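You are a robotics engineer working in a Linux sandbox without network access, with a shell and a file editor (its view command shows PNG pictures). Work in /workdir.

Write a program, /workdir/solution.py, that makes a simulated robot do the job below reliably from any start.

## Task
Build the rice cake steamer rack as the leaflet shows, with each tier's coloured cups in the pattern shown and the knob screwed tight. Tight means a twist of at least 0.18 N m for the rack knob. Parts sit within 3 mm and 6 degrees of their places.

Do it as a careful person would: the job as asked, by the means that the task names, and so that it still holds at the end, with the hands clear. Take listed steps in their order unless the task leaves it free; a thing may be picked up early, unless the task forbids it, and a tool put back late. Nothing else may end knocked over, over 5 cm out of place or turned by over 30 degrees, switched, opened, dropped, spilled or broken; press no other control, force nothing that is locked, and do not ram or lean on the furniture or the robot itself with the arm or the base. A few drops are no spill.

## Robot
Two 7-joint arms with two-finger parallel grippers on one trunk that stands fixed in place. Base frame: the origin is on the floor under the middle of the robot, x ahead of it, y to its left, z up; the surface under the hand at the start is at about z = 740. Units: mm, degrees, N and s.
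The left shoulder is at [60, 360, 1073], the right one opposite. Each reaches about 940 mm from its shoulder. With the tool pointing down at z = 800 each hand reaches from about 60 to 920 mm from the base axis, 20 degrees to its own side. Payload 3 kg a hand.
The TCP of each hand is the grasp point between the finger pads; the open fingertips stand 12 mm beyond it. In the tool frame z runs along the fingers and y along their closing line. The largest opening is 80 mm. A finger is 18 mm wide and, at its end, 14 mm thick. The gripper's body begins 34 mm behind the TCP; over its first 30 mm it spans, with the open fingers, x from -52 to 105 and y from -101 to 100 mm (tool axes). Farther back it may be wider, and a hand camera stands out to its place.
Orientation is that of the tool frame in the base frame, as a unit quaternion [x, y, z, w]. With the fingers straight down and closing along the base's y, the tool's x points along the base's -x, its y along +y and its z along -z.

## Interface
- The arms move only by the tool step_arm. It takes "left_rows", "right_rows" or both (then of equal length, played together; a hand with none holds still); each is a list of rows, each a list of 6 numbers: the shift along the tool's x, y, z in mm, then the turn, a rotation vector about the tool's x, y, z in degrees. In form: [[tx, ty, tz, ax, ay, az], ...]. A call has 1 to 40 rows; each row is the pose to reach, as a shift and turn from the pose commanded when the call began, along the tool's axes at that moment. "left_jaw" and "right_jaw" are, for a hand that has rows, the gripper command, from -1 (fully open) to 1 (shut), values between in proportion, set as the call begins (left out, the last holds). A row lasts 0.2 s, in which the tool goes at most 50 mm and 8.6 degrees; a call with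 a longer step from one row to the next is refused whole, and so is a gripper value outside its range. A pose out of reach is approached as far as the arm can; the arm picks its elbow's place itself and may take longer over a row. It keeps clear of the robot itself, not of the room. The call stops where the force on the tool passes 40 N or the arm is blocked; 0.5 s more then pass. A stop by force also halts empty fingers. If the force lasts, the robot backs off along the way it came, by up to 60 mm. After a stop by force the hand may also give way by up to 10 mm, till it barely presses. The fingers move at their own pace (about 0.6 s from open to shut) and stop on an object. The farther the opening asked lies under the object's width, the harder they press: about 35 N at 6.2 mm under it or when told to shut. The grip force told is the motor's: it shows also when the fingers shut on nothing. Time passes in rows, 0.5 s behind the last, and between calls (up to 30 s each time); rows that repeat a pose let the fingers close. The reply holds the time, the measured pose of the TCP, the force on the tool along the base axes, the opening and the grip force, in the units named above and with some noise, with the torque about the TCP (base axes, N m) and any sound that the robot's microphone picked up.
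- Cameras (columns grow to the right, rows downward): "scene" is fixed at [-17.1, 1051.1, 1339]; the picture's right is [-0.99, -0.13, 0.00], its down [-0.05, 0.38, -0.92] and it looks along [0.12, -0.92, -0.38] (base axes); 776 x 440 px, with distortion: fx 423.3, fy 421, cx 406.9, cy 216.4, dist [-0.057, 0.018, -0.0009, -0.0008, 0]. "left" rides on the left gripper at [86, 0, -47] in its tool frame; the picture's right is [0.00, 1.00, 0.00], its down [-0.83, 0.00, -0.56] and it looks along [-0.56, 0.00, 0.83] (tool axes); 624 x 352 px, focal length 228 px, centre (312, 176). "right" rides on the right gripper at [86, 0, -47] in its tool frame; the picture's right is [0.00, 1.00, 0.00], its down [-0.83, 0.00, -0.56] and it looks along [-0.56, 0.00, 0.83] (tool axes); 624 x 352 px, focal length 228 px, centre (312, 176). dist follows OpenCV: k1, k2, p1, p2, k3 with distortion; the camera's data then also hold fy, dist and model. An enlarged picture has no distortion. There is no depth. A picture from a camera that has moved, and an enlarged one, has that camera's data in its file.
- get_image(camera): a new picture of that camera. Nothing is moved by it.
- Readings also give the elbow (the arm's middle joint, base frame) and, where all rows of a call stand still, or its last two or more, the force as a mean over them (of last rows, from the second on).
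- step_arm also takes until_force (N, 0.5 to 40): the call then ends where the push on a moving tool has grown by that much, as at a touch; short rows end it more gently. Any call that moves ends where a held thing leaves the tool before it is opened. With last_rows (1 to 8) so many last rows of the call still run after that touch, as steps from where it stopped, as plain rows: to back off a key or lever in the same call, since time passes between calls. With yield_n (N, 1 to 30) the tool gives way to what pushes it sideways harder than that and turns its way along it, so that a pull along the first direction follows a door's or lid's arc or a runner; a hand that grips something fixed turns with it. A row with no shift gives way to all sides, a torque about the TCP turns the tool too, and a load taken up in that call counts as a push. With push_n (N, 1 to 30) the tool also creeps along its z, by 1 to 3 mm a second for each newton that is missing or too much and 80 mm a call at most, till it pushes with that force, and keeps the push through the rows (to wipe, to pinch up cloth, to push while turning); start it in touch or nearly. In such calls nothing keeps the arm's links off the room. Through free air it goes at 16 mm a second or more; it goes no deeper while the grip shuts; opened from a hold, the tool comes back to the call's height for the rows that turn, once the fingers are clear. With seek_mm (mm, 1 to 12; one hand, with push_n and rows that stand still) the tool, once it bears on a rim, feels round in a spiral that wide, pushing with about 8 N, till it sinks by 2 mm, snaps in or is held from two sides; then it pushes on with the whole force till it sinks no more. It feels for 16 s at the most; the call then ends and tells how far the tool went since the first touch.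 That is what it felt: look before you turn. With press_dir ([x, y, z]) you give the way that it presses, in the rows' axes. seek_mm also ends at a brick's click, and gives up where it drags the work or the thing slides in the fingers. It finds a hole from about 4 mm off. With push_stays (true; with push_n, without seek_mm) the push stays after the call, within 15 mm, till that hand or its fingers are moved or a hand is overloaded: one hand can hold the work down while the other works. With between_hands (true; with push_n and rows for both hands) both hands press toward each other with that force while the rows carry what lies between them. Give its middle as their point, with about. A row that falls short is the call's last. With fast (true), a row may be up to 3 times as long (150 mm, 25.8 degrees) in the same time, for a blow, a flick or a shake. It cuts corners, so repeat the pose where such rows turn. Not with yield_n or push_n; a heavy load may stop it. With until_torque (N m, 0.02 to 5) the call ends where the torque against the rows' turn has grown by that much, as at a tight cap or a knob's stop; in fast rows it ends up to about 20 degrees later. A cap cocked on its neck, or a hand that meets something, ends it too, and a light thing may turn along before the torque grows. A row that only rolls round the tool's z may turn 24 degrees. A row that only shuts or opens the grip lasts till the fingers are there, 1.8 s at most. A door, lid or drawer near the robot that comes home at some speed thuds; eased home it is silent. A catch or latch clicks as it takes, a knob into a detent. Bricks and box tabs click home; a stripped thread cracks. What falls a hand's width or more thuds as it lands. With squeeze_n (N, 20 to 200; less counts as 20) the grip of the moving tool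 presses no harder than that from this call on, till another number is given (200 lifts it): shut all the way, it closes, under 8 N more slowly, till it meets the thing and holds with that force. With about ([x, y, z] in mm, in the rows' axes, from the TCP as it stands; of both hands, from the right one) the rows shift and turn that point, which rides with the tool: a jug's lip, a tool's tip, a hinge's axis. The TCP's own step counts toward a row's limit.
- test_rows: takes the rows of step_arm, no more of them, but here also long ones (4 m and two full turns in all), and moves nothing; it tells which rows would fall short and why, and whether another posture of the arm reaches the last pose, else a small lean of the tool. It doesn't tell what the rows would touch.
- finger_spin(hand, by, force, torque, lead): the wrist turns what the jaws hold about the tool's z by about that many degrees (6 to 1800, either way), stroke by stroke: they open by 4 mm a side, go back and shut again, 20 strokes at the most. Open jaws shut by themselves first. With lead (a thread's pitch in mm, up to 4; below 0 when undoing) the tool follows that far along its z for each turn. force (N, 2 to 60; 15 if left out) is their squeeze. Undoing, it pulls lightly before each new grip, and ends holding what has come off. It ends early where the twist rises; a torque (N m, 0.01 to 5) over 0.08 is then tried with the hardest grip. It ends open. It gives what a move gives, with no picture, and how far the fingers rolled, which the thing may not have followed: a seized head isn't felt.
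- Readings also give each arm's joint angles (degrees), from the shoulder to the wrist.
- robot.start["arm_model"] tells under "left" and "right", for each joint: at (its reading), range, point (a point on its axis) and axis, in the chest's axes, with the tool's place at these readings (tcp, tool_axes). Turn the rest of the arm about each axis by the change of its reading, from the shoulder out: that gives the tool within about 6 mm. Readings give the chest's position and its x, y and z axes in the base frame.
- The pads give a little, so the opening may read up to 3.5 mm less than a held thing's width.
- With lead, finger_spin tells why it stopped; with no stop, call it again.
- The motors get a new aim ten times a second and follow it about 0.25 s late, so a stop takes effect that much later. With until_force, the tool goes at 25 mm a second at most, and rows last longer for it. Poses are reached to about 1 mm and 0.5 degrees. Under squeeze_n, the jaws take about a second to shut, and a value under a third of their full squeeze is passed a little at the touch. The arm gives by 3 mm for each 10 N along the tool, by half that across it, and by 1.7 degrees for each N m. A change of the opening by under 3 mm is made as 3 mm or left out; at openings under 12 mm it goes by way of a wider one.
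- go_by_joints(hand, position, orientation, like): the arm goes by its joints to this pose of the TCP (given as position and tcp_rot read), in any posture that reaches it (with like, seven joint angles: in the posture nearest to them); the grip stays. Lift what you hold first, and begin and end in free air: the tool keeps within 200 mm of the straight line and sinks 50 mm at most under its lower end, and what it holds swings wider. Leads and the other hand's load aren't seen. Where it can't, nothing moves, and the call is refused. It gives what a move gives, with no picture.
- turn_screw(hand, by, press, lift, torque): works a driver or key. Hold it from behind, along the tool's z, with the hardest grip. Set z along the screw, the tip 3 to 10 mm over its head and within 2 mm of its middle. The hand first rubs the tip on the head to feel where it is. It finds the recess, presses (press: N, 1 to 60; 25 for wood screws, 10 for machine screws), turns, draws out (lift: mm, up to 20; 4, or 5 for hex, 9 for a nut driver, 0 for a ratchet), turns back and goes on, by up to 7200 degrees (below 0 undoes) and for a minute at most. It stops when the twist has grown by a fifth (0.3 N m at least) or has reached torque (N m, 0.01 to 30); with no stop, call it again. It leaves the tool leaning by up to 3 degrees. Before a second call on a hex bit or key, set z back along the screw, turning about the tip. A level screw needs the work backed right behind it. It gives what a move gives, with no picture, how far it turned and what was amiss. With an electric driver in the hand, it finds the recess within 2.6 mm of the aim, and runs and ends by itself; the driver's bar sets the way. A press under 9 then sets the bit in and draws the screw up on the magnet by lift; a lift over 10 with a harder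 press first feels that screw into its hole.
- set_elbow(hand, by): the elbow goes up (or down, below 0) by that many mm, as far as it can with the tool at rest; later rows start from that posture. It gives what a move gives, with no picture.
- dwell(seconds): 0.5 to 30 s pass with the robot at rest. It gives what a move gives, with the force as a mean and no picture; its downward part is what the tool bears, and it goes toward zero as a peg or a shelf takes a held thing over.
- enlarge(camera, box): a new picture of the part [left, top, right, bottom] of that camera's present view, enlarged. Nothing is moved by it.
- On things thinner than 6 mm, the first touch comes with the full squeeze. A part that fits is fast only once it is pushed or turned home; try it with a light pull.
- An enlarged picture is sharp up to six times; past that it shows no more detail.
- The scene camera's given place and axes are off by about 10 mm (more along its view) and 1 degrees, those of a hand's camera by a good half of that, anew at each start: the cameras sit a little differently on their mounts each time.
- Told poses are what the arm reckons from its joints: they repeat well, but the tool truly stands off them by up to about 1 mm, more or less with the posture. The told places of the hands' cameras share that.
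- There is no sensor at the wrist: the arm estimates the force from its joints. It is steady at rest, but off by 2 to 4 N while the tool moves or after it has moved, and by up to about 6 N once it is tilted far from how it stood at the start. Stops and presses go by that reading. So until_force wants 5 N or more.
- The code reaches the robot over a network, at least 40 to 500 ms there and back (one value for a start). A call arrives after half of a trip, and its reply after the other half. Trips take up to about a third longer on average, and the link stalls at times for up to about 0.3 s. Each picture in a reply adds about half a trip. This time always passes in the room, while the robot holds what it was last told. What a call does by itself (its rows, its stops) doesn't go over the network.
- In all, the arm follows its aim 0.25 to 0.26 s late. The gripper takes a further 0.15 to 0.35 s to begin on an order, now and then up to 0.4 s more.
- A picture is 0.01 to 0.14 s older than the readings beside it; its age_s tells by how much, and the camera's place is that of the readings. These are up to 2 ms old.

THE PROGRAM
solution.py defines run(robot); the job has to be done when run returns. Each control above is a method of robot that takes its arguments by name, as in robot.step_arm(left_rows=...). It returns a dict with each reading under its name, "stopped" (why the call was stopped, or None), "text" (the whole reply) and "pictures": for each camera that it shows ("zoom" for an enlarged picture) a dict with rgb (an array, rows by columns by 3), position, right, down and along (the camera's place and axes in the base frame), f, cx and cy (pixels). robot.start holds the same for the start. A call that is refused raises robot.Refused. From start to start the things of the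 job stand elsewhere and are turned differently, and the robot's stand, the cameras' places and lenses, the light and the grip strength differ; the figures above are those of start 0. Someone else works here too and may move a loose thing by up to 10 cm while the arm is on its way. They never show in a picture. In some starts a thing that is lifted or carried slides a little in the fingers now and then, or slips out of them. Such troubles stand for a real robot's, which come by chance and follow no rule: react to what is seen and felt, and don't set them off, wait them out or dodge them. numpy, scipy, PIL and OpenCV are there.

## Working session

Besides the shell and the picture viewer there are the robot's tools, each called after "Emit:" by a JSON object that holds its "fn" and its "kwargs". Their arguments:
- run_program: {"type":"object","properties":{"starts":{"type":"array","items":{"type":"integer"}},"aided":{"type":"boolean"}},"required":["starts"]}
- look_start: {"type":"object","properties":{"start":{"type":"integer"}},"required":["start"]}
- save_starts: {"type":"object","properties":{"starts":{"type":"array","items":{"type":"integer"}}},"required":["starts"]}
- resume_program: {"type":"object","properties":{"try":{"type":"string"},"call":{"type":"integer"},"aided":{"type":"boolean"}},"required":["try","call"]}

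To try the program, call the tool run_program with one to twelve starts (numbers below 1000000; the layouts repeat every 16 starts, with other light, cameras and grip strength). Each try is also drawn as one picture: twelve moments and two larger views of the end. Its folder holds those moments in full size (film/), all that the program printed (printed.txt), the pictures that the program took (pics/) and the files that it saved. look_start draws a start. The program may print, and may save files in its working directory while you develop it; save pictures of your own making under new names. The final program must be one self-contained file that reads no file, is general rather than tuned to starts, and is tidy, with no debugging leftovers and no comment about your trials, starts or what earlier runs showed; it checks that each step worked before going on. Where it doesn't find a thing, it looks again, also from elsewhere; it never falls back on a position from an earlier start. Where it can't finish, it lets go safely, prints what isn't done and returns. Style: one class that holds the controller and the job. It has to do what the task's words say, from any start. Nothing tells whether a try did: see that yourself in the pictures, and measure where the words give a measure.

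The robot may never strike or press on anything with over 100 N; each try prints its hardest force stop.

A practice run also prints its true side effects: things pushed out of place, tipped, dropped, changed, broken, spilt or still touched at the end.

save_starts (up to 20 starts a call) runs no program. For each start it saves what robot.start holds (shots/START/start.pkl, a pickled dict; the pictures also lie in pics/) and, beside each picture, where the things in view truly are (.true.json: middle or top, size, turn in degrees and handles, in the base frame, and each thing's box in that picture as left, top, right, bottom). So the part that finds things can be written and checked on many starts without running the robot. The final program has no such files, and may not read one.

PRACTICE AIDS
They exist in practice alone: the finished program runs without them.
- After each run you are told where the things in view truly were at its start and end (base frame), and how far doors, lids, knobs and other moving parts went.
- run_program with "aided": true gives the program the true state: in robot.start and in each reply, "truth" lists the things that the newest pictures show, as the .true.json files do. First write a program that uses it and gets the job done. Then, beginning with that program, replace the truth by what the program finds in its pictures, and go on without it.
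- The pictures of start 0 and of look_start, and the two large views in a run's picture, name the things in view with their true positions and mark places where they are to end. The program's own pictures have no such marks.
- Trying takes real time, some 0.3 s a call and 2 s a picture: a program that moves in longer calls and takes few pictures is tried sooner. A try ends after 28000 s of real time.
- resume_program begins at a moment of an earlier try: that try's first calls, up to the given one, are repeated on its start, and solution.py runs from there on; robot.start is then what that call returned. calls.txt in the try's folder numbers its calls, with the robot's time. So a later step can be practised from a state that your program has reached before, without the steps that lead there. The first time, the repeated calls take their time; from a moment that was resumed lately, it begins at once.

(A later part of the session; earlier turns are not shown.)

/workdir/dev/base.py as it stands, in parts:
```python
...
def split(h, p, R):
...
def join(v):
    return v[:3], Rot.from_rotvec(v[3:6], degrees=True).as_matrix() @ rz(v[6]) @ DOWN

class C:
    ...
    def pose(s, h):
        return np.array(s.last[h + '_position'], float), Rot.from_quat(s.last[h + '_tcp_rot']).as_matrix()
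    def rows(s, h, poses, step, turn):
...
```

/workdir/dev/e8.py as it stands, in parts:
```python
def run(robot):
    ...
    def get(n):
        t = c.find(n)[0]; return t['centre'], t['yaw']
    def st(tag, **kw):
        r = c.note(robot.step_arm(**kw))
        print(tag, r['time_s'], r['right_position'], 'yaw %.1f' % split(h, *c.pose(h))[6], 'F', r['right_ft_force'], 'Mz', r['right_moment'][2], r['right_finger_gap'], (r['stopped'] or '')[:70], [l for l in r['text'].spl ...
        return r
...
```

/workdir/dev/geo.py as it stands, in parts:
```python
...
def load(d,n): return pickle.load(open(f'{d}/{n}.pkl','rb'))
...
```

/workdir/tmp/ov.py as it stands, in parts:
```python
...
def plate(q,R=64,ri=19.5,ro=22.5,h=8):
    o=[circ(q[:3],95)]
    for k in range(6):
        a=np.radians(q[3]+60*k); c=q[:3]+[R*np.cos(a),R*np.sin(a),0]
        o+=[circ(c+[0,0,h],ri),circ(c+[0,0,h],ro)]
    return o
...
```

View /workdir/tmp/a.png

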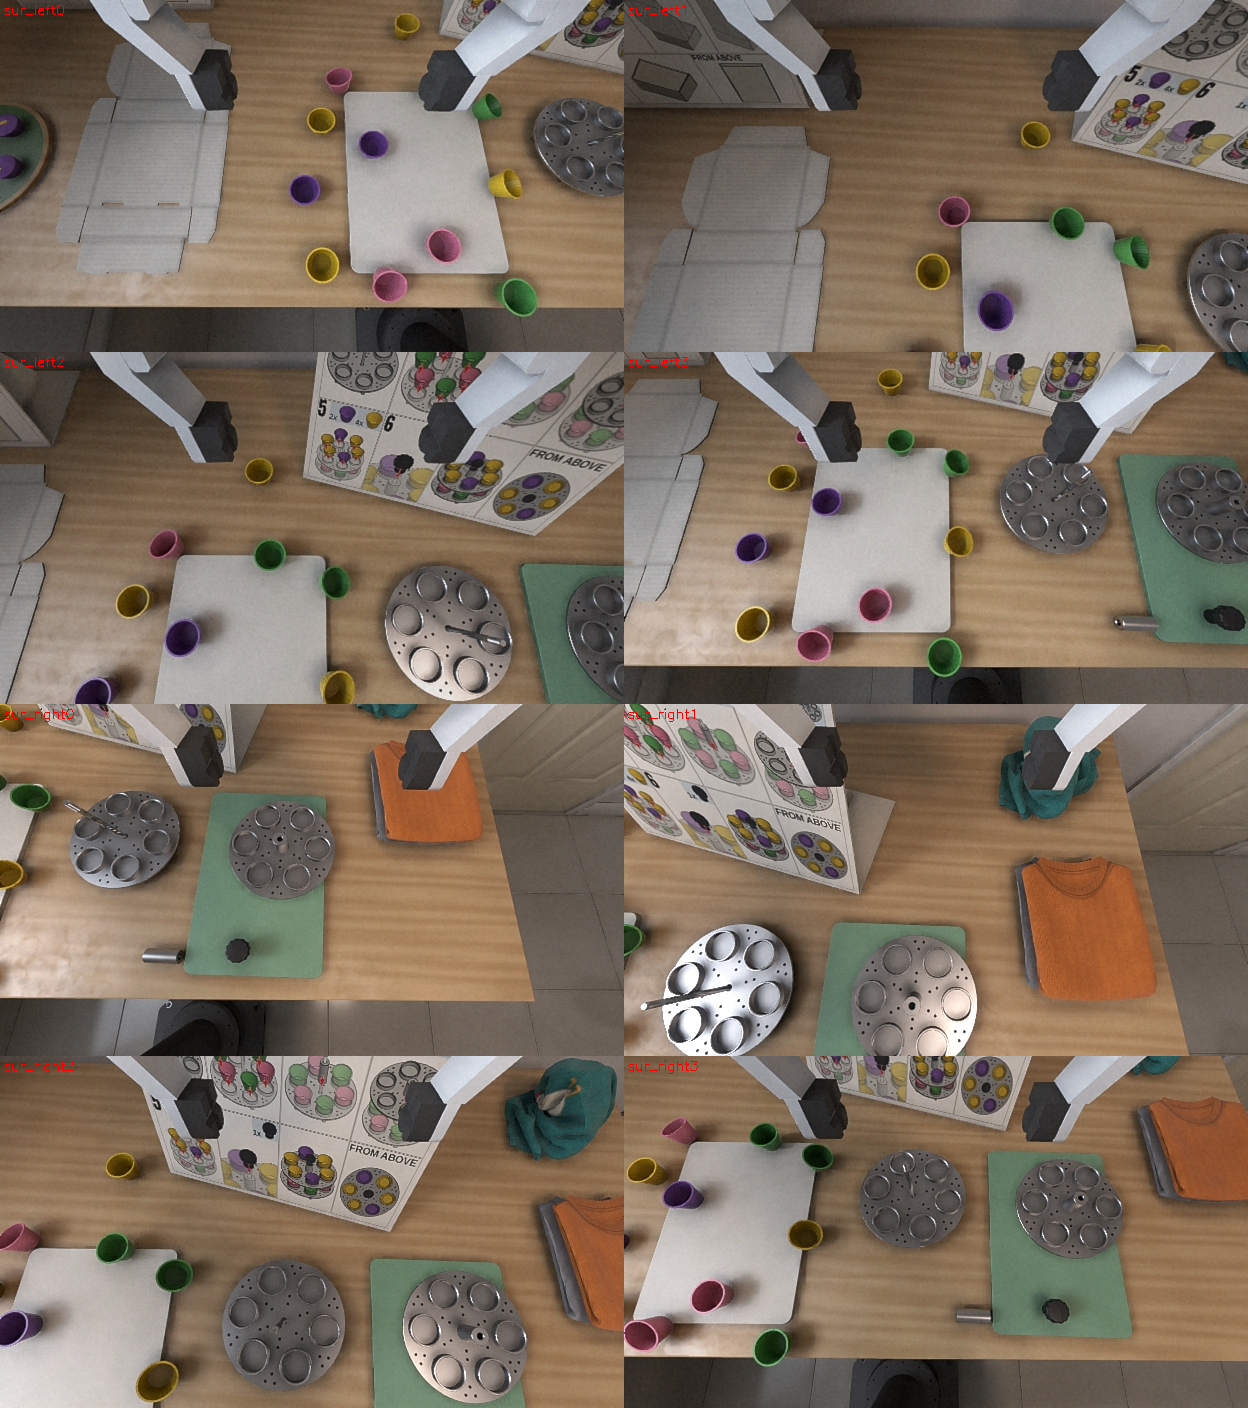

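View /workdir/tmp/b.png

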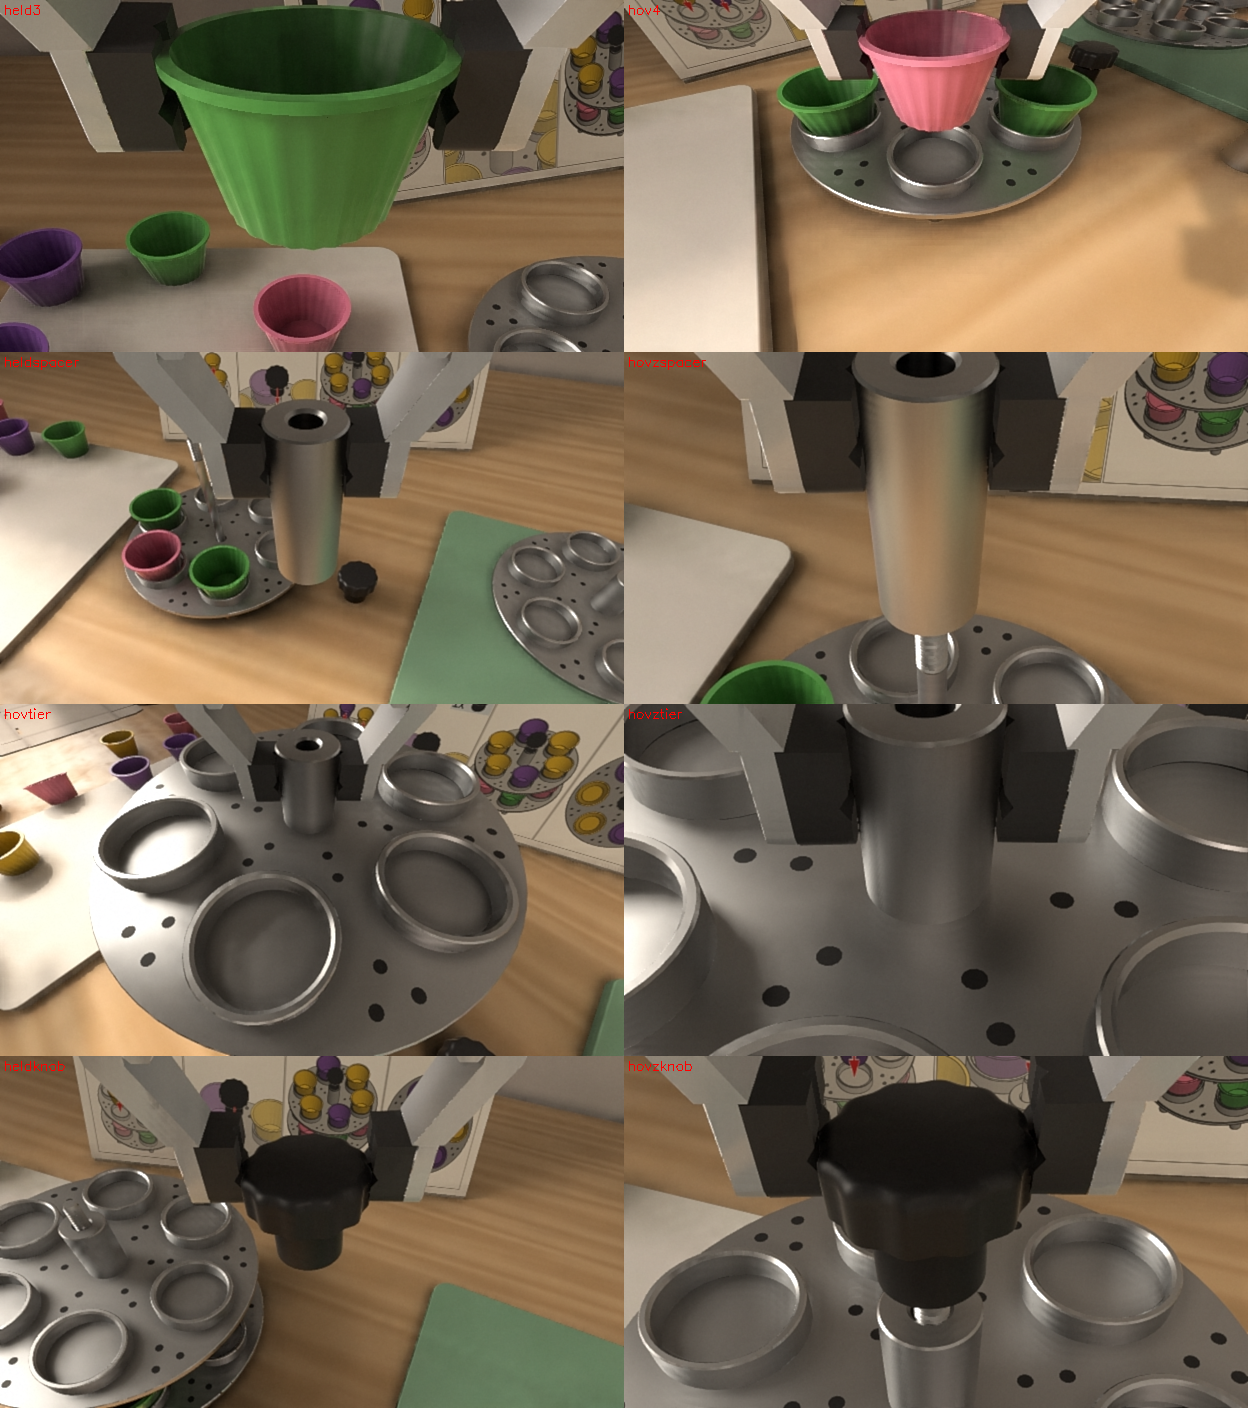

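```bash
cd /workdir; python - <<'EOF'
import pickle,glob,json,numpy as np
for s in (17,18,22,23,25,28,29,30):
    seen={}
    for f in sorted(glob.glob(f'runs/005_start{s}/sur_*.pkl')):
        for t in pickle.load(open(f,'rb'))[2]:
            if 'cup' not in t['name']: seen[t['name']]=t
    if s==17: print({k:(v['size'],v['foot_top_z']) for k,v in seen.items()})
    print(s,[(k[:14],[int(x) for x in v['centre'][:2]],int(v['yaw'])) for k,v in seen.items() if not any(w in k for w in ('rack base','tier','knob','spacer'))])
EOF
```

```text
Traceback (most recent call last):
  File "<stdin>", line 7, in <module>
KeyError: 'size'
```

```bash
cd /workdir; python - <<'EOF'
import pickle,glob,json,numpy as np
for s in (17,18,22,23,25,28,29,30):
    seen={}
    for f in sorted(glob.glob(f'runs/005_start{s}/sur_*.pkl')):
        for t in pickle.load(open(f,'rb'))[2]:
            if 'cup' not in t['name']: seen[t['name']]=t
    if s==17: print({k:(v.get('size'),v.get('foot_top_z')) for k,v in seen.items()})
    print(s,[(k[:14],[int(x) for x in v['centre'][:2]],int(v['yaw'])) for k,v in seen.items() if 'yaw' in v and not any(w in k for w in ('rack base','tier','knob','spacer'))])
EOF
```

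```text
{'steamer rack base': ([190.0, 190.0, 120.0], [740.0, 860.0]), 'steamer rack tier': ([190.0, 190.0, 38.0], [748.0, 786.0]), 'rack knob': ([36.0, 36.0, 30.0], [748.0, 778.0]), 'wide white board': ([250.0, 330.0, 8.0], [740.0, 748.0]), 'white cake box right lid wing': (None, None), 'steamer leaflet': ([420.0, 193.0, 265.0], [740.0, 1005.0]), 'spacer tube': ([22.0, 21.0, 52.0], [736.0, 765.0])}
17 [('wide white boa', [500, 230], -90), ('steamer leafle', [849, -83], -105)]
18 [('steamer leafle', [885, -85], -86)]
22 [('wide white boa', [500, 330], -90), ('steamer leafle', [838, 72], -85)]
23 []
25 [('wide white boa', [550, 130], -90), ('steamer leafle', [867, -157], -90)]
28 []
29 [('wide white boa', [500, 330], -90), ('steamer leafle', [849, 41], -94)]
30 []
```

```bash
cd /workdir; cat > dev/v1.py <<'EOF'
import numpy as np, cv2, pickle
from types import SimpleNamespace as Record
from scipy import ndimage
from scipy.optimize import least_squares
from scipy.spatial import cKDTree
from scipy.spatial.transform import Rotation

TABLE = 740.0
UP = np.array([0.0, 0.0, 1.0])
BASE_TOP = 755.0
HOLES = np.array([[r * np.cos(np.radians(30 + 60 * k + off)), r * np.sin(np.radians(30 + 60 * k + off)), 0.0]
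                  for k in range(6) for r, off in ((26, 0), (38, 0), (74.1, 0), (85.5, 4.7), (85.5, -4.7))])

def unit(v): return v / np.maximum(np.linalg.norm(v, axis=-1, keepdims=True), 1e-9)
def turned(vector): return Rotation.from_rotvec(vector, degrees=True).as_matrix()
def rz(a): return turned([0, 0, a])
def ry(a): return turned([0, a, 0])
def heading(v): return np.degrees(np.arctan2(v[1], v[0]))
def wrap(a, period=360): return (a + period / 2) % period - period / 2

def make_view(p, hand, last=None):
    u, _, v = np.linalg.svd(np.array([p['right'], p['down'], p['along']], float).T)
    rgb = np.asarray(p['rgb'], np.float32)
    view = Record(hand=hand, told=(np.array(p['position'], float), u @ v), f=p['f'], centre=np.array([p['cx'], p['cy']]) - 0.5,
                  rgb=rgb, grey=np.log(rgb.mean(2) + 8))
    aim(view, np.zeros(6))
    if last is not None:
        view.tool = (np.array(last[hand + '_position'], float), Rotation.from_quat(last[hand + '_tcp_rot']).as_matrix()); view.gap = last[hand + '_finger_gap']
    return view
def aim(view, mount):
    eye, axes = view.told
    view.eye, view.axes = eye + axes @ mount[:3], axes @ turned(mount[3:])
def project(view, points):
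    q = (points - view.eye) @ view.axes
    return q[..., :2] / np.maximum(q[..., 2:], 1.0) * view.f + view.centre
def sample(image, pixels):
    m = np.asarray(pixels, np.float32)
    flat = m if m.ndim == 3 else m.reshape(-1, 1, 2)
    out = cv2.remap(image, flat, None, cv2.INTER_LINEAR, borderMode=cv2.BORDER_REPLICATE)
    return out.reshape(m.shape[:-1] + image.shape[2:])
def in_frame(view, pixels, border=2):
    h, w = view.grey.shape
    return (pixels[..., 0] > border) & (pixels[..., 0] < w - 1 - border) & (pixels[..., 1] > border) & (pixels[..., 1] < h - 1 - border)

def dark_dots(view, p, R, half, step=0.8):
    """Dark dots in the plane of the pose (p, R), in that plane's coordinates."""
    ticks = np.arange(-half, half, step, dtype=np.float32)
    plane = p + ticks[None, :, None] * R[:, 0] + ticks[:, None, None] * R[:, 1]
    pixels = project(view, plane)
    s = 1.4 / step
    flat = cv2.GaussianBlur(sample(view.grey, pixels), (0, 0), s)
    xx, yy, xy = (cv2.Sobel(flat, -1, a, b, ksize=k, scale=w) * s * s for a, b, k, w in ((2, 0, 1, 1), (0, 2, 1, 1), (1, 1, 3, 0.25)))
    weakest = (xx + yy) / 2 - np.hypot((xx - yy) / 2, xy)
    peak = (weakest == cv2.dilate(weakest, np.ones((5, 5)))) & (weakest > THR) & (weakest > 0.2 * (xx + yy)) & in_frame(view, pixels, 4)
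    peak[[0, -1]] = peak[:, [0, -1]] = False
    j, i = np.nonzero(peak)
    d = xx + yy
    def sub(a, b, c): return np.clip(0.5 * (a - c) / np.minimum(a + c - 2 * b, -1e-6), -1, 1)
    return np.c_[ticks[i] + step * sub(d[j, i - 1], d[j, i], d[j, i + 1]), ticks[j] + step * sub(d[j - 1, i], d[j, i], d[j + 1, i]), weakest[j, i]]
THR = 0.025
EOF
cat > tmp/t1.py <<'EOF'
import sys,time; sys.path.insert(0,'dev')
from v1 import *
ims=[]
for s,n in ((17,'sur_right0'),(18,'sur_right2'),(22,'sur_left3'),(23,'sur_right3'),(25,'sur_right2'),(28,'sur_right3'),(29,'sur_left2'),(30,'sur_right2')):
    p,last,tr=pickle.load(open(f'runs/005_start{s}/{n}.pkl','rb'))
    v=make_view(p,n.split('_')[1][:-1],last)
    B=[t for t in tr if 'base' in t['name']][0]['centre']; P=np.array([B[0],B[1],755.])
    t=time.time(); d=dark_dots(v,P,np.eye(3),120); print(time.time()-t,len(d),np.round(np.sort(d[:,2])[::-1][[0,10,20,-1]],3))
    ticks=np.arange(-120,120,.8); plane=P+ticks[None,:,None]*[1,0,0]+ticks[:,None,None]*[0,1,0]
    im=sample(v.rgb,project(v,plane))[...,::-1].astype(np.uint8).copy()
    for x,y,w in d: cv2.circle(im,(int((x+120)/.8+.5),int((y+120)/.8+.5)),5,(0,0,255) if w>0.05 else (0,255,255),1)
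    ims.append(im)
cv2.imwrite('tmp/a.png',np.vstack([np.hstack(ims[:4]),np.hstack(ims[4:])]))
EOF
python tmp/t1.py
```

```text
0.011539459228515625 104 [0.257 0.219 0.206 0.026]
0.008371353149414062 53 [0.268 0.228 0.198 0.026]
0.006041049957275391 79 [0.247 0.192 0.182 0.025]
0.004645824432373047 84 [0.36  0.306 0.283 0.025]
0.006317853927612305 60 [0.192 0.171 0.144 0.025]
0.004727602005004883 50 [0.161 0.137 0.114 0.025]
0.0053708553314208984 105 [0.526 0.437 0.384 0.025]
0.005999326705932617 36 [0.126 0.105 0.094 0.025]
```

View /workdir/tmp/a.png

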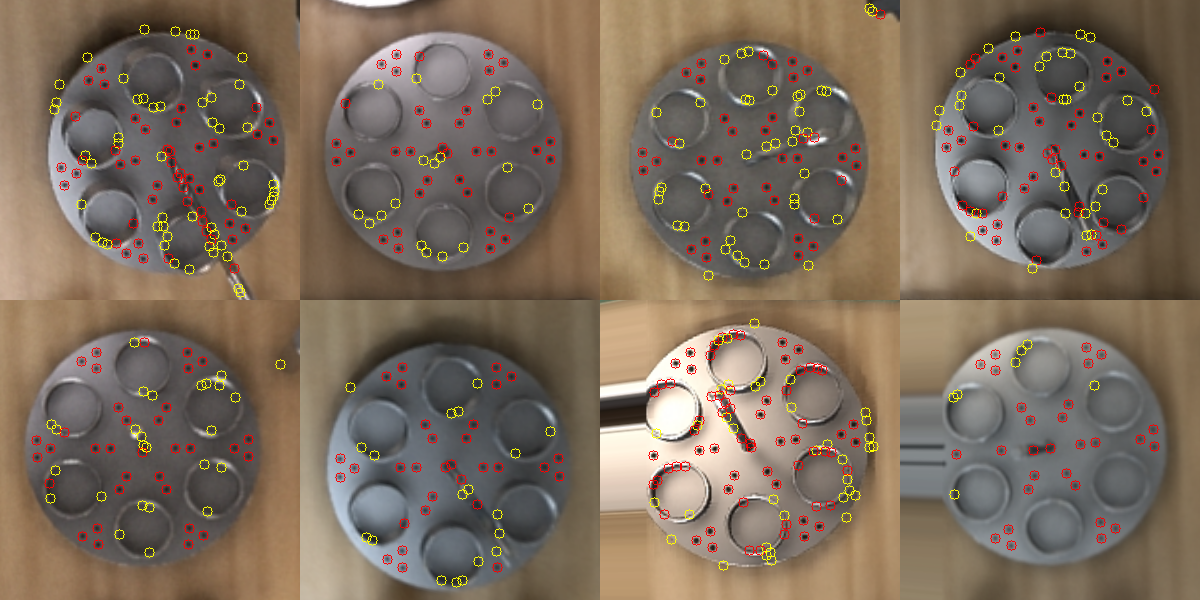

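```bash
cd /workdir; sed -i 's/^THR = 0.025/THR = 0.045/' dev/v1.py; cat >> dev/v1.py <<'EOF'

def hole_errors(view, p, R, holes, pixels):
    points = p + holes @ R.T
    return (project(view, points) - pixels) * ((points - view.eye) @ view.axes[:, 2:]) / view.f

def find_plates(view, p, R, radius, slack=(3.0, 0.5), most=1):
    """Plates whose holes show within radius of the pose, best first. slack: doubt in height (mm) and tilt (degrees)."""
    dots = dark_dots(view, p, R, radius + 92)[:, :2]
    if len(dots) < 5:
        return []
    seen = project(view, p + dots @ R[:, :2].T)
    tree = cKDTree(seen)
    edges = np.arange(-radius - 2, radius + 3, 2.0)
    yaws = np.arange(-30, 30, 2.0)
    votes = np.array([np.histogram2d(*(dots[:, None] - (HOLES @ rz(yaw).T)[:, :2]).reshape(-1, 2).T, (edges, edges))[0] for yaw in yaws])
    votes = votes[:, 1:] + votes[:, :-1]
    votes = votes[:, :, 1:] + votes[:, :, :-1]
    plates = []
    for _ in range(most + 2):
        k, i, j = np.unravel_index(votes.argmax(), votes.shape)
        if votes[k, i, j] < 5:
            break
        votes[:, max(i - 4, 0):i + 5, max(j - 4, 0):j + 5] = 0
        p0, R0 = p + R[:, :2] @ edges[[i + 1, j + 1]], R @ rz(yaws[k])
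        weights = 1 / np.array([50, 50, slack[0], slack[1], slack[1], 20])
        x = np.zeros(6)
        def pose(x): return p0 + R0 @ x[:3], R0 @ turned(x[3:])
        for tolerance in (3.0, 2.0, 1.2, 0.9):
            q, Q = pose(x)
            nearest = seen[tree.query(project(view, q + HOLES @ Q.T))[1]]
            ok = np.linalg.norm(hole_errors(view, q, Q, HOLES, nearest), axis=1) < tolerance
            if ok.sum() < 5:
                break
            x = least_squares(lambda x: np.r_[hole_errors(view, *pose(x), HOLES[ok], nearest[ok]).ravel() / 0.25, x * weights], x, method='lm').x
        else:
            q, Q = pose(x)
            plates.append(Record(p=q, R=Q, view=view, holes=HOLES[ok], pixels=nearest[ok], count=ok.sum(), rms=np.sqrt((hole_errors(view, q, Q, HOLES[ok], nearest[ok]) ** 2).mean())))
    return sorted(plates, key=lambda plate: -plate.count)[:most]

def calibrate(sightings):
    """Camera mount error from sightings of the level base; also the largest disagreement between them (mm)."""
    p0 = np.r_[np.mean([s.p[:2] for s in sightings], axis=0), BASE_TOP]
    yaw0 = heading(sightings[0].R[:, 0])
    def errors(x):
        out = [x[:6] / [10, 10, 10, 0.5, 0.5, 0.5], x[8:9] / 0.4, x[10:] / 0.4]
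        for k, s in enumerate(sightings):
            aim(s.view, x[:6])
            R = rz(yaw0 + x[9] + 60 * np.round((heading(s.R[:, 0]) - yaw0) / 60))
            out.append(hole_errors(s.view, p0 + x[6:9] + x[10 + 3 * k:13 + 3 * k], R, s.holes, s.pixels).ravel() / 0.3)
        return np.concatenate(out)
    x = least_squares(errors, np.zeros(10 + 3 * len(sightings)), method='lm').x
    return x[:6], np.abs(x[10:]).max(), p0 + x[6:9], yaw0 + x[9], np.sqrt((errors(x)[7 + 3 * len(sightings):] ** 2).mean()) * 0.3

def bore_contrast(plate):
    view = plate.view
    a = np.radians(np.arange(0, 360, 30))
    ring = np.c_[np.cos(a), np.sin(a), 0 * a]
    def level(r): return np.median(sample(view.grey, project(view, plate.p + (ring * r + 35 * UP) @ plate.R.T)))
    return level(8) - level(2)
EOF
cat > tmp/t2.py <<'EOF'
import sys,time; sys.path.insert(0,'dev')
from v1 import *
mounts={}
for s in (17,18,22,23,25,28,29,30):
    t0=time.time(); line=[]
    for h in ('left','right'):
        for i in range(4):
            p,last,tr=pickle.load(open(f'runs/005_start{s}/sur_{h}{i}.pkl','rb')); v=make_view(p,h,last)
            c=np.r_[v.eye[:2],753]
            for pl in find_plates(v,c,np.eye(3),380,(8,4),3):
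                if pl.count>=9: line.append('%s%d(%d,%d,%d n%d b%.1f)'%(h[0],i,*pl.p,pl.count,bore_contrast(pl)))
    print(s,' '.join(line), '%.1fs'%(time.time()-t0))
    for h in ('left','right'):
        S=[]
        for i in range(4):
            p,last,tr=pickle.load(open(f'runs/005_start{s}/cal_{h}{i}.pkl','rb')); v=make_view(p,h,last)
            B=[t for t in tr if 'base' in t['name']][0]
            S+=find_plates(v,np.r_[B['centre'][:2],755],np.eye(3),40,(10,1))
        m,dis,P,yaw,rms=calibrate(S); mounts[s,h]=m
        print('   ',h,[int(q.count) for q in S],np.round(m,2),'dis %.2f rms %.2f'%(dis,rms),np.round(P-np.r_[B['centre'][:2],755],1),round(wrap(yaw-B['yaw'],60),1))
pickle.dump(mounts,open('tmp/mounts.pkl','wb'))
EOF
python tmp/t2.py
```

```text
17 l2(543,-86,753 n30 b0.7) l3(544,-87,751 n28 b0.1) r0(565,-77,755 n30 b-0.2) r0(547,-358,749 n29 b1.7) r1(564,-74,755 n27 b0.7) r1(546,-355,748 n27 b1.9) r2(561,-75,752 n30 b0.5) r2(543,-356,746 n29 b2.1) r3(561,-78,753 n30 b0.1) r3(543,-358,746 n28 b1.6) 1.2s
    left [30, 30, 30, 30] [ 7.49  4.45 -0.15 -0.43 -0.1  -0.09] dis 0.17 rms 0.06 [-0.1  0.4  0.1] -0.6
    right [30, 30, 30, 30] [-0.29 -7.1  -4.32  0.03 -0.35 -0.59] dis 0.27 rms 0.08 [1.  0.  0.1] -0.6
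18 l3(571,-100,768 n29 b-0.2) r0(513,-313,751 n29 b1.4) r0(570,-101,755 n26 b-0.1) r1(569,-101,755 n30 b0.6) r1(513,-313,751 n23 b1.9) r2(569,-102,756 n30 b0.3) r2(512,-314,753 n24 b2.2) r3(569,-102,756 n28 b-0.5) r3(513,-314,752 n28 b1.5) 1.0s
    left [30, 30, 30, 29] [-3.73 -3.11 13.5  -0.29  0.08  0.15] dis 0.35 rms 0.10 [-1.2  0.4  0.1] 0.4
    right [30, 30, 30, 30] [-0.99  3.79  2.3   0.09  0.25 -0.09] dis 0.31 rms 0.05 [-1.4  1.1  0.1] 0.7
22 l0(557,68,753 n27 b0.0) l1(556,66,756 n28 b0.1) l2(567,-236,751 n29 b1.7) l2(555,67,758 n29 b0.9) l3(555,68,756 n30 b-0.2) l3(567,-235,749 n28 b1.0) r0(555,-239,751 n29 b1.9) r1(556,-241,754 n27 b2.4) r2(546,62,757 n30 b0.8) r2(557,-241,755 n30 b2.2) r3(546,63,755 n30 b-0.3) r3(557,-240,754 n29 b1.7) 1.1s
    left [30, 30, 30, 30] [-3.29 -1.29  3.19 -0.4  -0.49  0.1 ] dis 0.43 rms 0.07 [0.8 0.2 0.2] 0.5
    right [30, 29, 30, 30] [-3.99  5.77  5.2  -0.35  0.32  0.33] dis 0.11 rms 0.08 [ 0.1 -0.3  0.1] 0.4
23 l0(477,77,759 n30 b0.1) l1(477,76,758 n15 b0.0) l2(475,78,761 n19 b1.0) l2(423,-159,754 n11 b-0.0) l3(475,78,761 n30 b0.1) l3(425,-158,755 n29 b1.4) r0(428,-160,746 n29 b2.8) r2(479,76,748 n20 b0.5) r3(426,-161,744 n30 b1.1) r3(479,75,750 n27 b-0.2) 1.1s
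    left [30, 30, 30, 30] [-2.15 -0.17  7.07  0.16 -0.66  0.24] dis 0.39 rms 0.10 [-0.6 -0.7  0.2] -0.4
    right [30, 30, 30, 30] [-0.29  2.64 -6.07  0.48 -0.33 -0.38] dis 0.21 rms 0.08 [-0.4  0.   0.1] -0.3
25 l2(582,-164,743 n30 b-0.0) l3(582,-163,739 n25 b0.0) r0(599,-427,746 n29 b1.0) r0(581,-167,750 n23 b0.3) r1(580,-166,752 n30 b0.7) r1(599,-426,749 n30 b2.3) r2(579,-167,752 n30 b0.3) r2(598,-427,749 n28 b1.1) r3(579,-168,751 n30 b-0.0) r3(598,-427,747 n24 b0.7) 1.0s
    left [30, 30, 30, 28] [ 0.34 -0.18 -9.95 -1.09 -0.4   0.16] dis 0.20 rms 0.07 [0.2 0.3 0.1] -0.1
    right [30, 30, 30, 29] [ 1.06  3.32 -1.48 -0.45  0.15 -0.04] dis 0.23 rms 0.06 [ 0.2 -0.   0.1] -0.2
28 l0(519,53,758 n30 b-0.0) l1(518,54,758 n20 b0.1) l2(544,-236,753 n28 b1.0) l2(517,54,754 n27 b0.9) l3(518,54,755 n30 b-0.3) l3(545,-236,754 n29 b0.7) r0(538,-224,761 n29 b1.7) r1(538,-225,763 n24 b2.5) r2(538,-225,760 n30 b1.9) r2(512,66,767 n24 b1.0) r3(539,-224,759 n29 b1.3) r3(513,66,765 n26 b0.1) 1.1s
    left [30, 30, 30, 30] [ 2.11 -0.37 -0.88  0.11  0.47  0.38] dis 0.26 rms 0.06 [-0.8  1.3  0.1] -0.2
    right [30, 27, 30, 30] [-3.29 -1.15 10.33 -0.34 -0.55 -0.06] dis 0.46 rms 0.06 [-0.4  0.5  0.2] -0.2
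29 l2(527,9,760 n26 b0.9) l3(528,10,758 n30 b-0.1) r0(615,-286,753 n27 b1.7) r1(614,-287,756 n30 b1.8) r1(609,-16,760 n30 b0.2) r2(610,-16,759 n30 b0.5) r2(615,-288,755 n29 b1.6) r3(611,-15,756 n30 b0.3) r3(615,-287,753 n27 b1.3) 1.1s
    left [30, 30, 25, 30] [-62.68  10.08  -0.52  -1.8    5.43  -6.77] dis 37.91 rms 1.15 [-52.3  -8.8  13.1] 8.4
    right [30, 30, 30, 30] [ 3.16 -2.32  4.55 -0.69 -0.1   0.24] dis 0.22 rms 0.06 [ 0.8 -0.4  0.1] -0.1
30 l2(540,-121,747 n30 b0.5) l3(540,-121,750 n29 b0.3) r0(399,-489,747 n30 b1.1) r0(528,-109,747 n27 b-0.3) r1(527,-111,750 n22 b0.7) r2(528,-111,752 n27 b0.5) r3(529,-111,750 n28 b-0.1) r3(400,-490,749 n28 b0.7) 1.0s
    left [30, 30, 30, 28] [  7.01  -3.3  -10.91   0.54   0.62   0.18] dis 0.39 rms 0.06 [ 0.6 -0.8  0.2] 0.3
    right [30, 30, 30, 30] [-2.06 -0.7  -3.82 -0.47  0.34  0.36] dis 0.40 rms 0.06 [-0.2 -1.7  0.2] 0.2
```

```bash
cd /workdir; cat > tmp/data.py <<'EOF'
import sys,time,glob; sys.path.insert(0,'dev')
from v1 import *
mounts=pickle.load(open('tmp/mounts.pkl','rb'))
def fix29():
    S=[]
    for i in (0,1,2,3):
        p,last,tr=pickle.load(open(f'runs/005_start29/cal_left{i}.pkl','rb')); v=make_view(p,'left',last)
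        B=[t for t in tr if 'base' in t['name']][0]
        if B['centre'][0]>600: S+=find_plates(v,np.r_[B['centre'][:2],755],np.eye(3),40,(10,1))
    return calibrate(S)[0]
if abs(mounts[29,'left'][0])>30:
    mounts[29,'left']=fix29(); pickle.dump(mounts,open('tmp/mounts.pkl','wb'))
STARTS=(17,18,22,23,25,28,29,30)
def get(s,n,h=None):
    h=h or ('left' if 'left' in n or n.startswith('cup') else 'right')
    p,last,tr=pickle.load(open(f'runs/005_start{s}/{n}.pkl','rb')); v=make_view(p,h,last); aim(v,mounts[s,h]); v.truth=tr
    return v
def survey(s): return [get(s,f'sur_{h}{i}') for h in ('left','right') for i in range(4)]
def truth(views):
    out={}
    for v in views:
        for t in v.truth:
            if 'yaw' in t: out[t['name'],tuple(np.round(np.array(t['centre'][:2])/1))if 'cup' in t['name'] else 0]=t
    return list(out.values())
EOF
cat > tmp/t3.py <<'EOF'
from data import *
np.set_printoptions(precision=2,suppress=True,linewidth=200)
print(mounts[29,'left'])
im=np.full((800,1200,3),255,np.uint8)
col={'pink':(180,100,255),'green':(0,160,0),'yellow':(0,200,230),'purple':(160,0,120),'wood':(40,80,130),'board':(120,120,120),'gboard':(160,200,120)}
def chroma(rgb):
    l=np.log(rgb+6); return np.stack([l[...,0]-l[...,1], l[...,2]-l[...,1]],-1)
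for s in STARTS:
    V=survey(s); T=truth(V); D={k:[] for k in col}; fing=[]; med=[]
    for v in V:
        c=chroma(v.rgb)
        p,R=v.tool
        F=np.array([[9,sg*y,z] for sg in (1,-1) for y,z in ((52,-14),(55,-18),(58,-22),(56,-25),(60,-28))])
        fing.append(np.median(sample(c,project(v,p+F@R.T)),0)); med.append(np.median(c.reshape(-1,2),0))
        for t in T:
            X=np.array(t['centre']); u=project(v,X)
            if not in_frame(v,u,20) or u[1]>230: continue
            g=np.random.randn(12,3); g=unit(g)*13*np.random.rand(12,1)**.5
            if 'cup' in t['name']: D[t['name'].split()[0]].append(sample(c,project(v,X+g)))
            if 'tier' in t['name']: pass
    print(s,'finger',np.median(fing,0),'median',np.median(med,0),{k:(np.median(np.vstack(d),0)-np.median(fing,0)) for k,d in D.items() if d})
    allc=np.vstack([chroma(cv2.GaussianBlur(v.rgb,(0,0),1))[5:230:12,5::12].reshape(-1,2) for v in V])
    for j,ref in enumerate((np.median(fing,0),np.median(med,0))):
        for q in allc-ref: cv2.circle(im,(int(600*j+300+q[0]*170),int(300-q[1]*170)),0,(90,90,90),-1)
        for k,d in D.items():
            if d:
                for q in np.vstack(d)-ref: cv2.circle(im,(int(600*j+300+q[0]*170),int(300-q[1]*170)),1,col[k],-1)
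for j in (0,1):
    cv2.line(im,(600*j+300,0),(600*j+300,800),(0,0,0)); 
    for k in (-1,1): cv2.line(im,(600*j+300+k*170,0),(600*j+300+k*170,800),(200,200,200))
for k in (-1,0,1,2): cv2.line(im,(0,300+k*170),(1200,300+k*170),(0,0,0) if k==0 else (200,200,200))
cv2.imwrite('tmp/a.png',im)
EOF
cd /workdir; PYTHONPATH=tmp python tmp/t3.py
```

```text
Traceback (most recent call last):
  File "/workdir/tmp/t3.py", line 1, in <module>
    from data import *
  File "/workdir/tmp/data.py", line 2, in <module>
    from v1 import *
  File "/workdir/dev/v1.py", line 1, in <module>
    import numpy as np, cv2, pickle
ModuleNotFoundError: No module named 'cv2'
```

View /workdir/tmp/a.png

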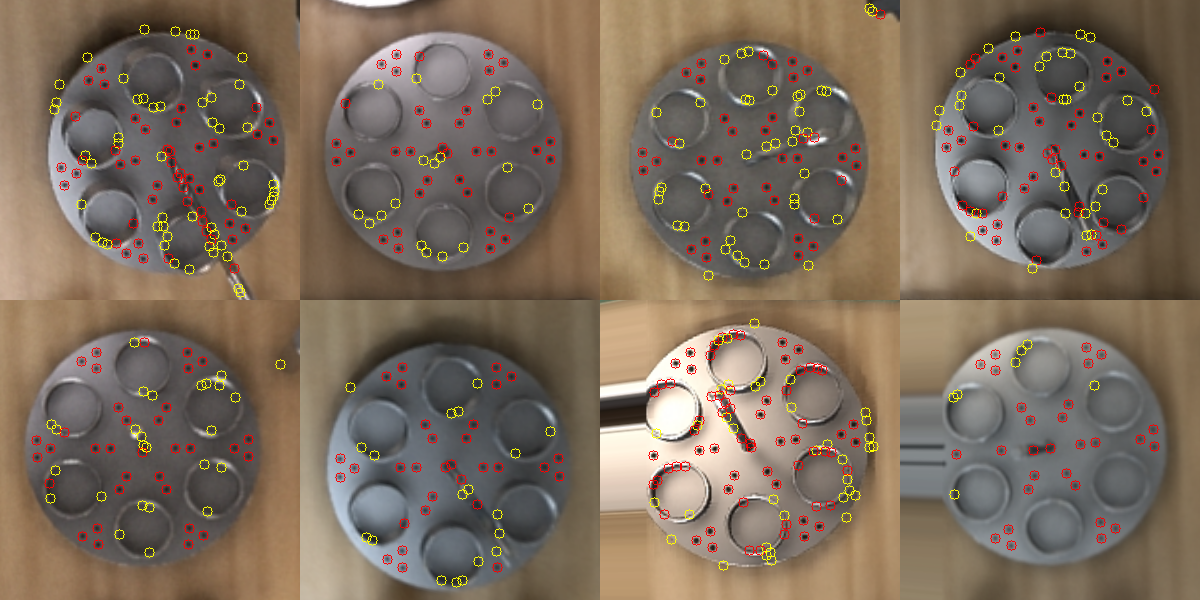

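```bash
cd /workdir; python tmp/t3.py
```

```text
[ 3.1  -5.07  3.96 -0.56 -0.27  0.3 ]
17 finger [-0.01  0.03] median [ 0.11 -0.12] {'pink': array([0.66, 0.17], dtype=float32), 'green': array([-0.51, -0.66], dtype=float32), 'yellow': array([ 0.26, -1.24], dtype=float32), 'purple': array([0.45, 0.65], dtype=float32)}
18 finger [ 0.03 -0.03] median [ 0.1  -0.15] {'pink': array([0.54, 0.19], dtype=float32), 'green': array([-0.56, -0.59], dtype=float32), 'yellow': array([ 0.19, -1.1 ], dtype=float32), 'purple': array([0.31, 0.59], dtype=float32)}
22 finger [ 0.01 -0.01] median [ 0.1  -0.14] {'pink': array([0.56, 0.16], dtype=float32), 'green': array([-0.52, -0.58], dtype=float32), 'yellow': array([ 0.21, -1.27], dtype=float32), 'purple': array([0.36, 0.61], dtype=float32)}
23 finger [-0.03  0.01] median [ 0.06 -0.14] {'pink': array([0.65, 0.18], dtype=float32), 'green': array([-0.58, -0.75], dtype=float32), 'yellow': array([ 0.27, -1.32], dtype=float32), 'purple': array([0.43, 0.61], dtype=float32)}
25 finger [ 0.02 -0.01] median [ 0.11 -0.15] {'pink': array([0.66, 0.18], dtype=float32), 'green': array([-0.6, -0.7], dtype=float32), 'yellow': array([ 0.26, -1.34], dtype=float32), 'purple': array([0.42, 0.64], dtype=float32)}
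28 finger [-0.05  0.05] median [ 0.04 -0.08] {'pink': array([0.61, 0.16], dtype=float32), 'green': array([-0.54, -0.63], dtype=float32), 'yellow': array([ 0.27, -1.32], dtype=float32), 'purple': array([0.33, 0.56], dtype=float32)}
29 finger [-0.01  0.02] median [ 0.1  -0.13] {'pink': array([0.69, 0.13], dtype=float32), 'green': array([-0.53, -0.8 ], dtype=float32), 'yellow': array([ 0.29, -1.31], dtype=float32), 'purple': array([0.5 , 0.67], dtype=float32)}
30 finger [-0.05  0.05] median [ 0.04 -0.11] {'pink': array([0.63, 0.16], dtype=float32), 'green': array([-0.54, -0.65], dtype=float32), 'yellow': array([ 0.26, -1.17], dtype=float32), 'purple': array([0.43, 0.64], dtype=float32)}
```

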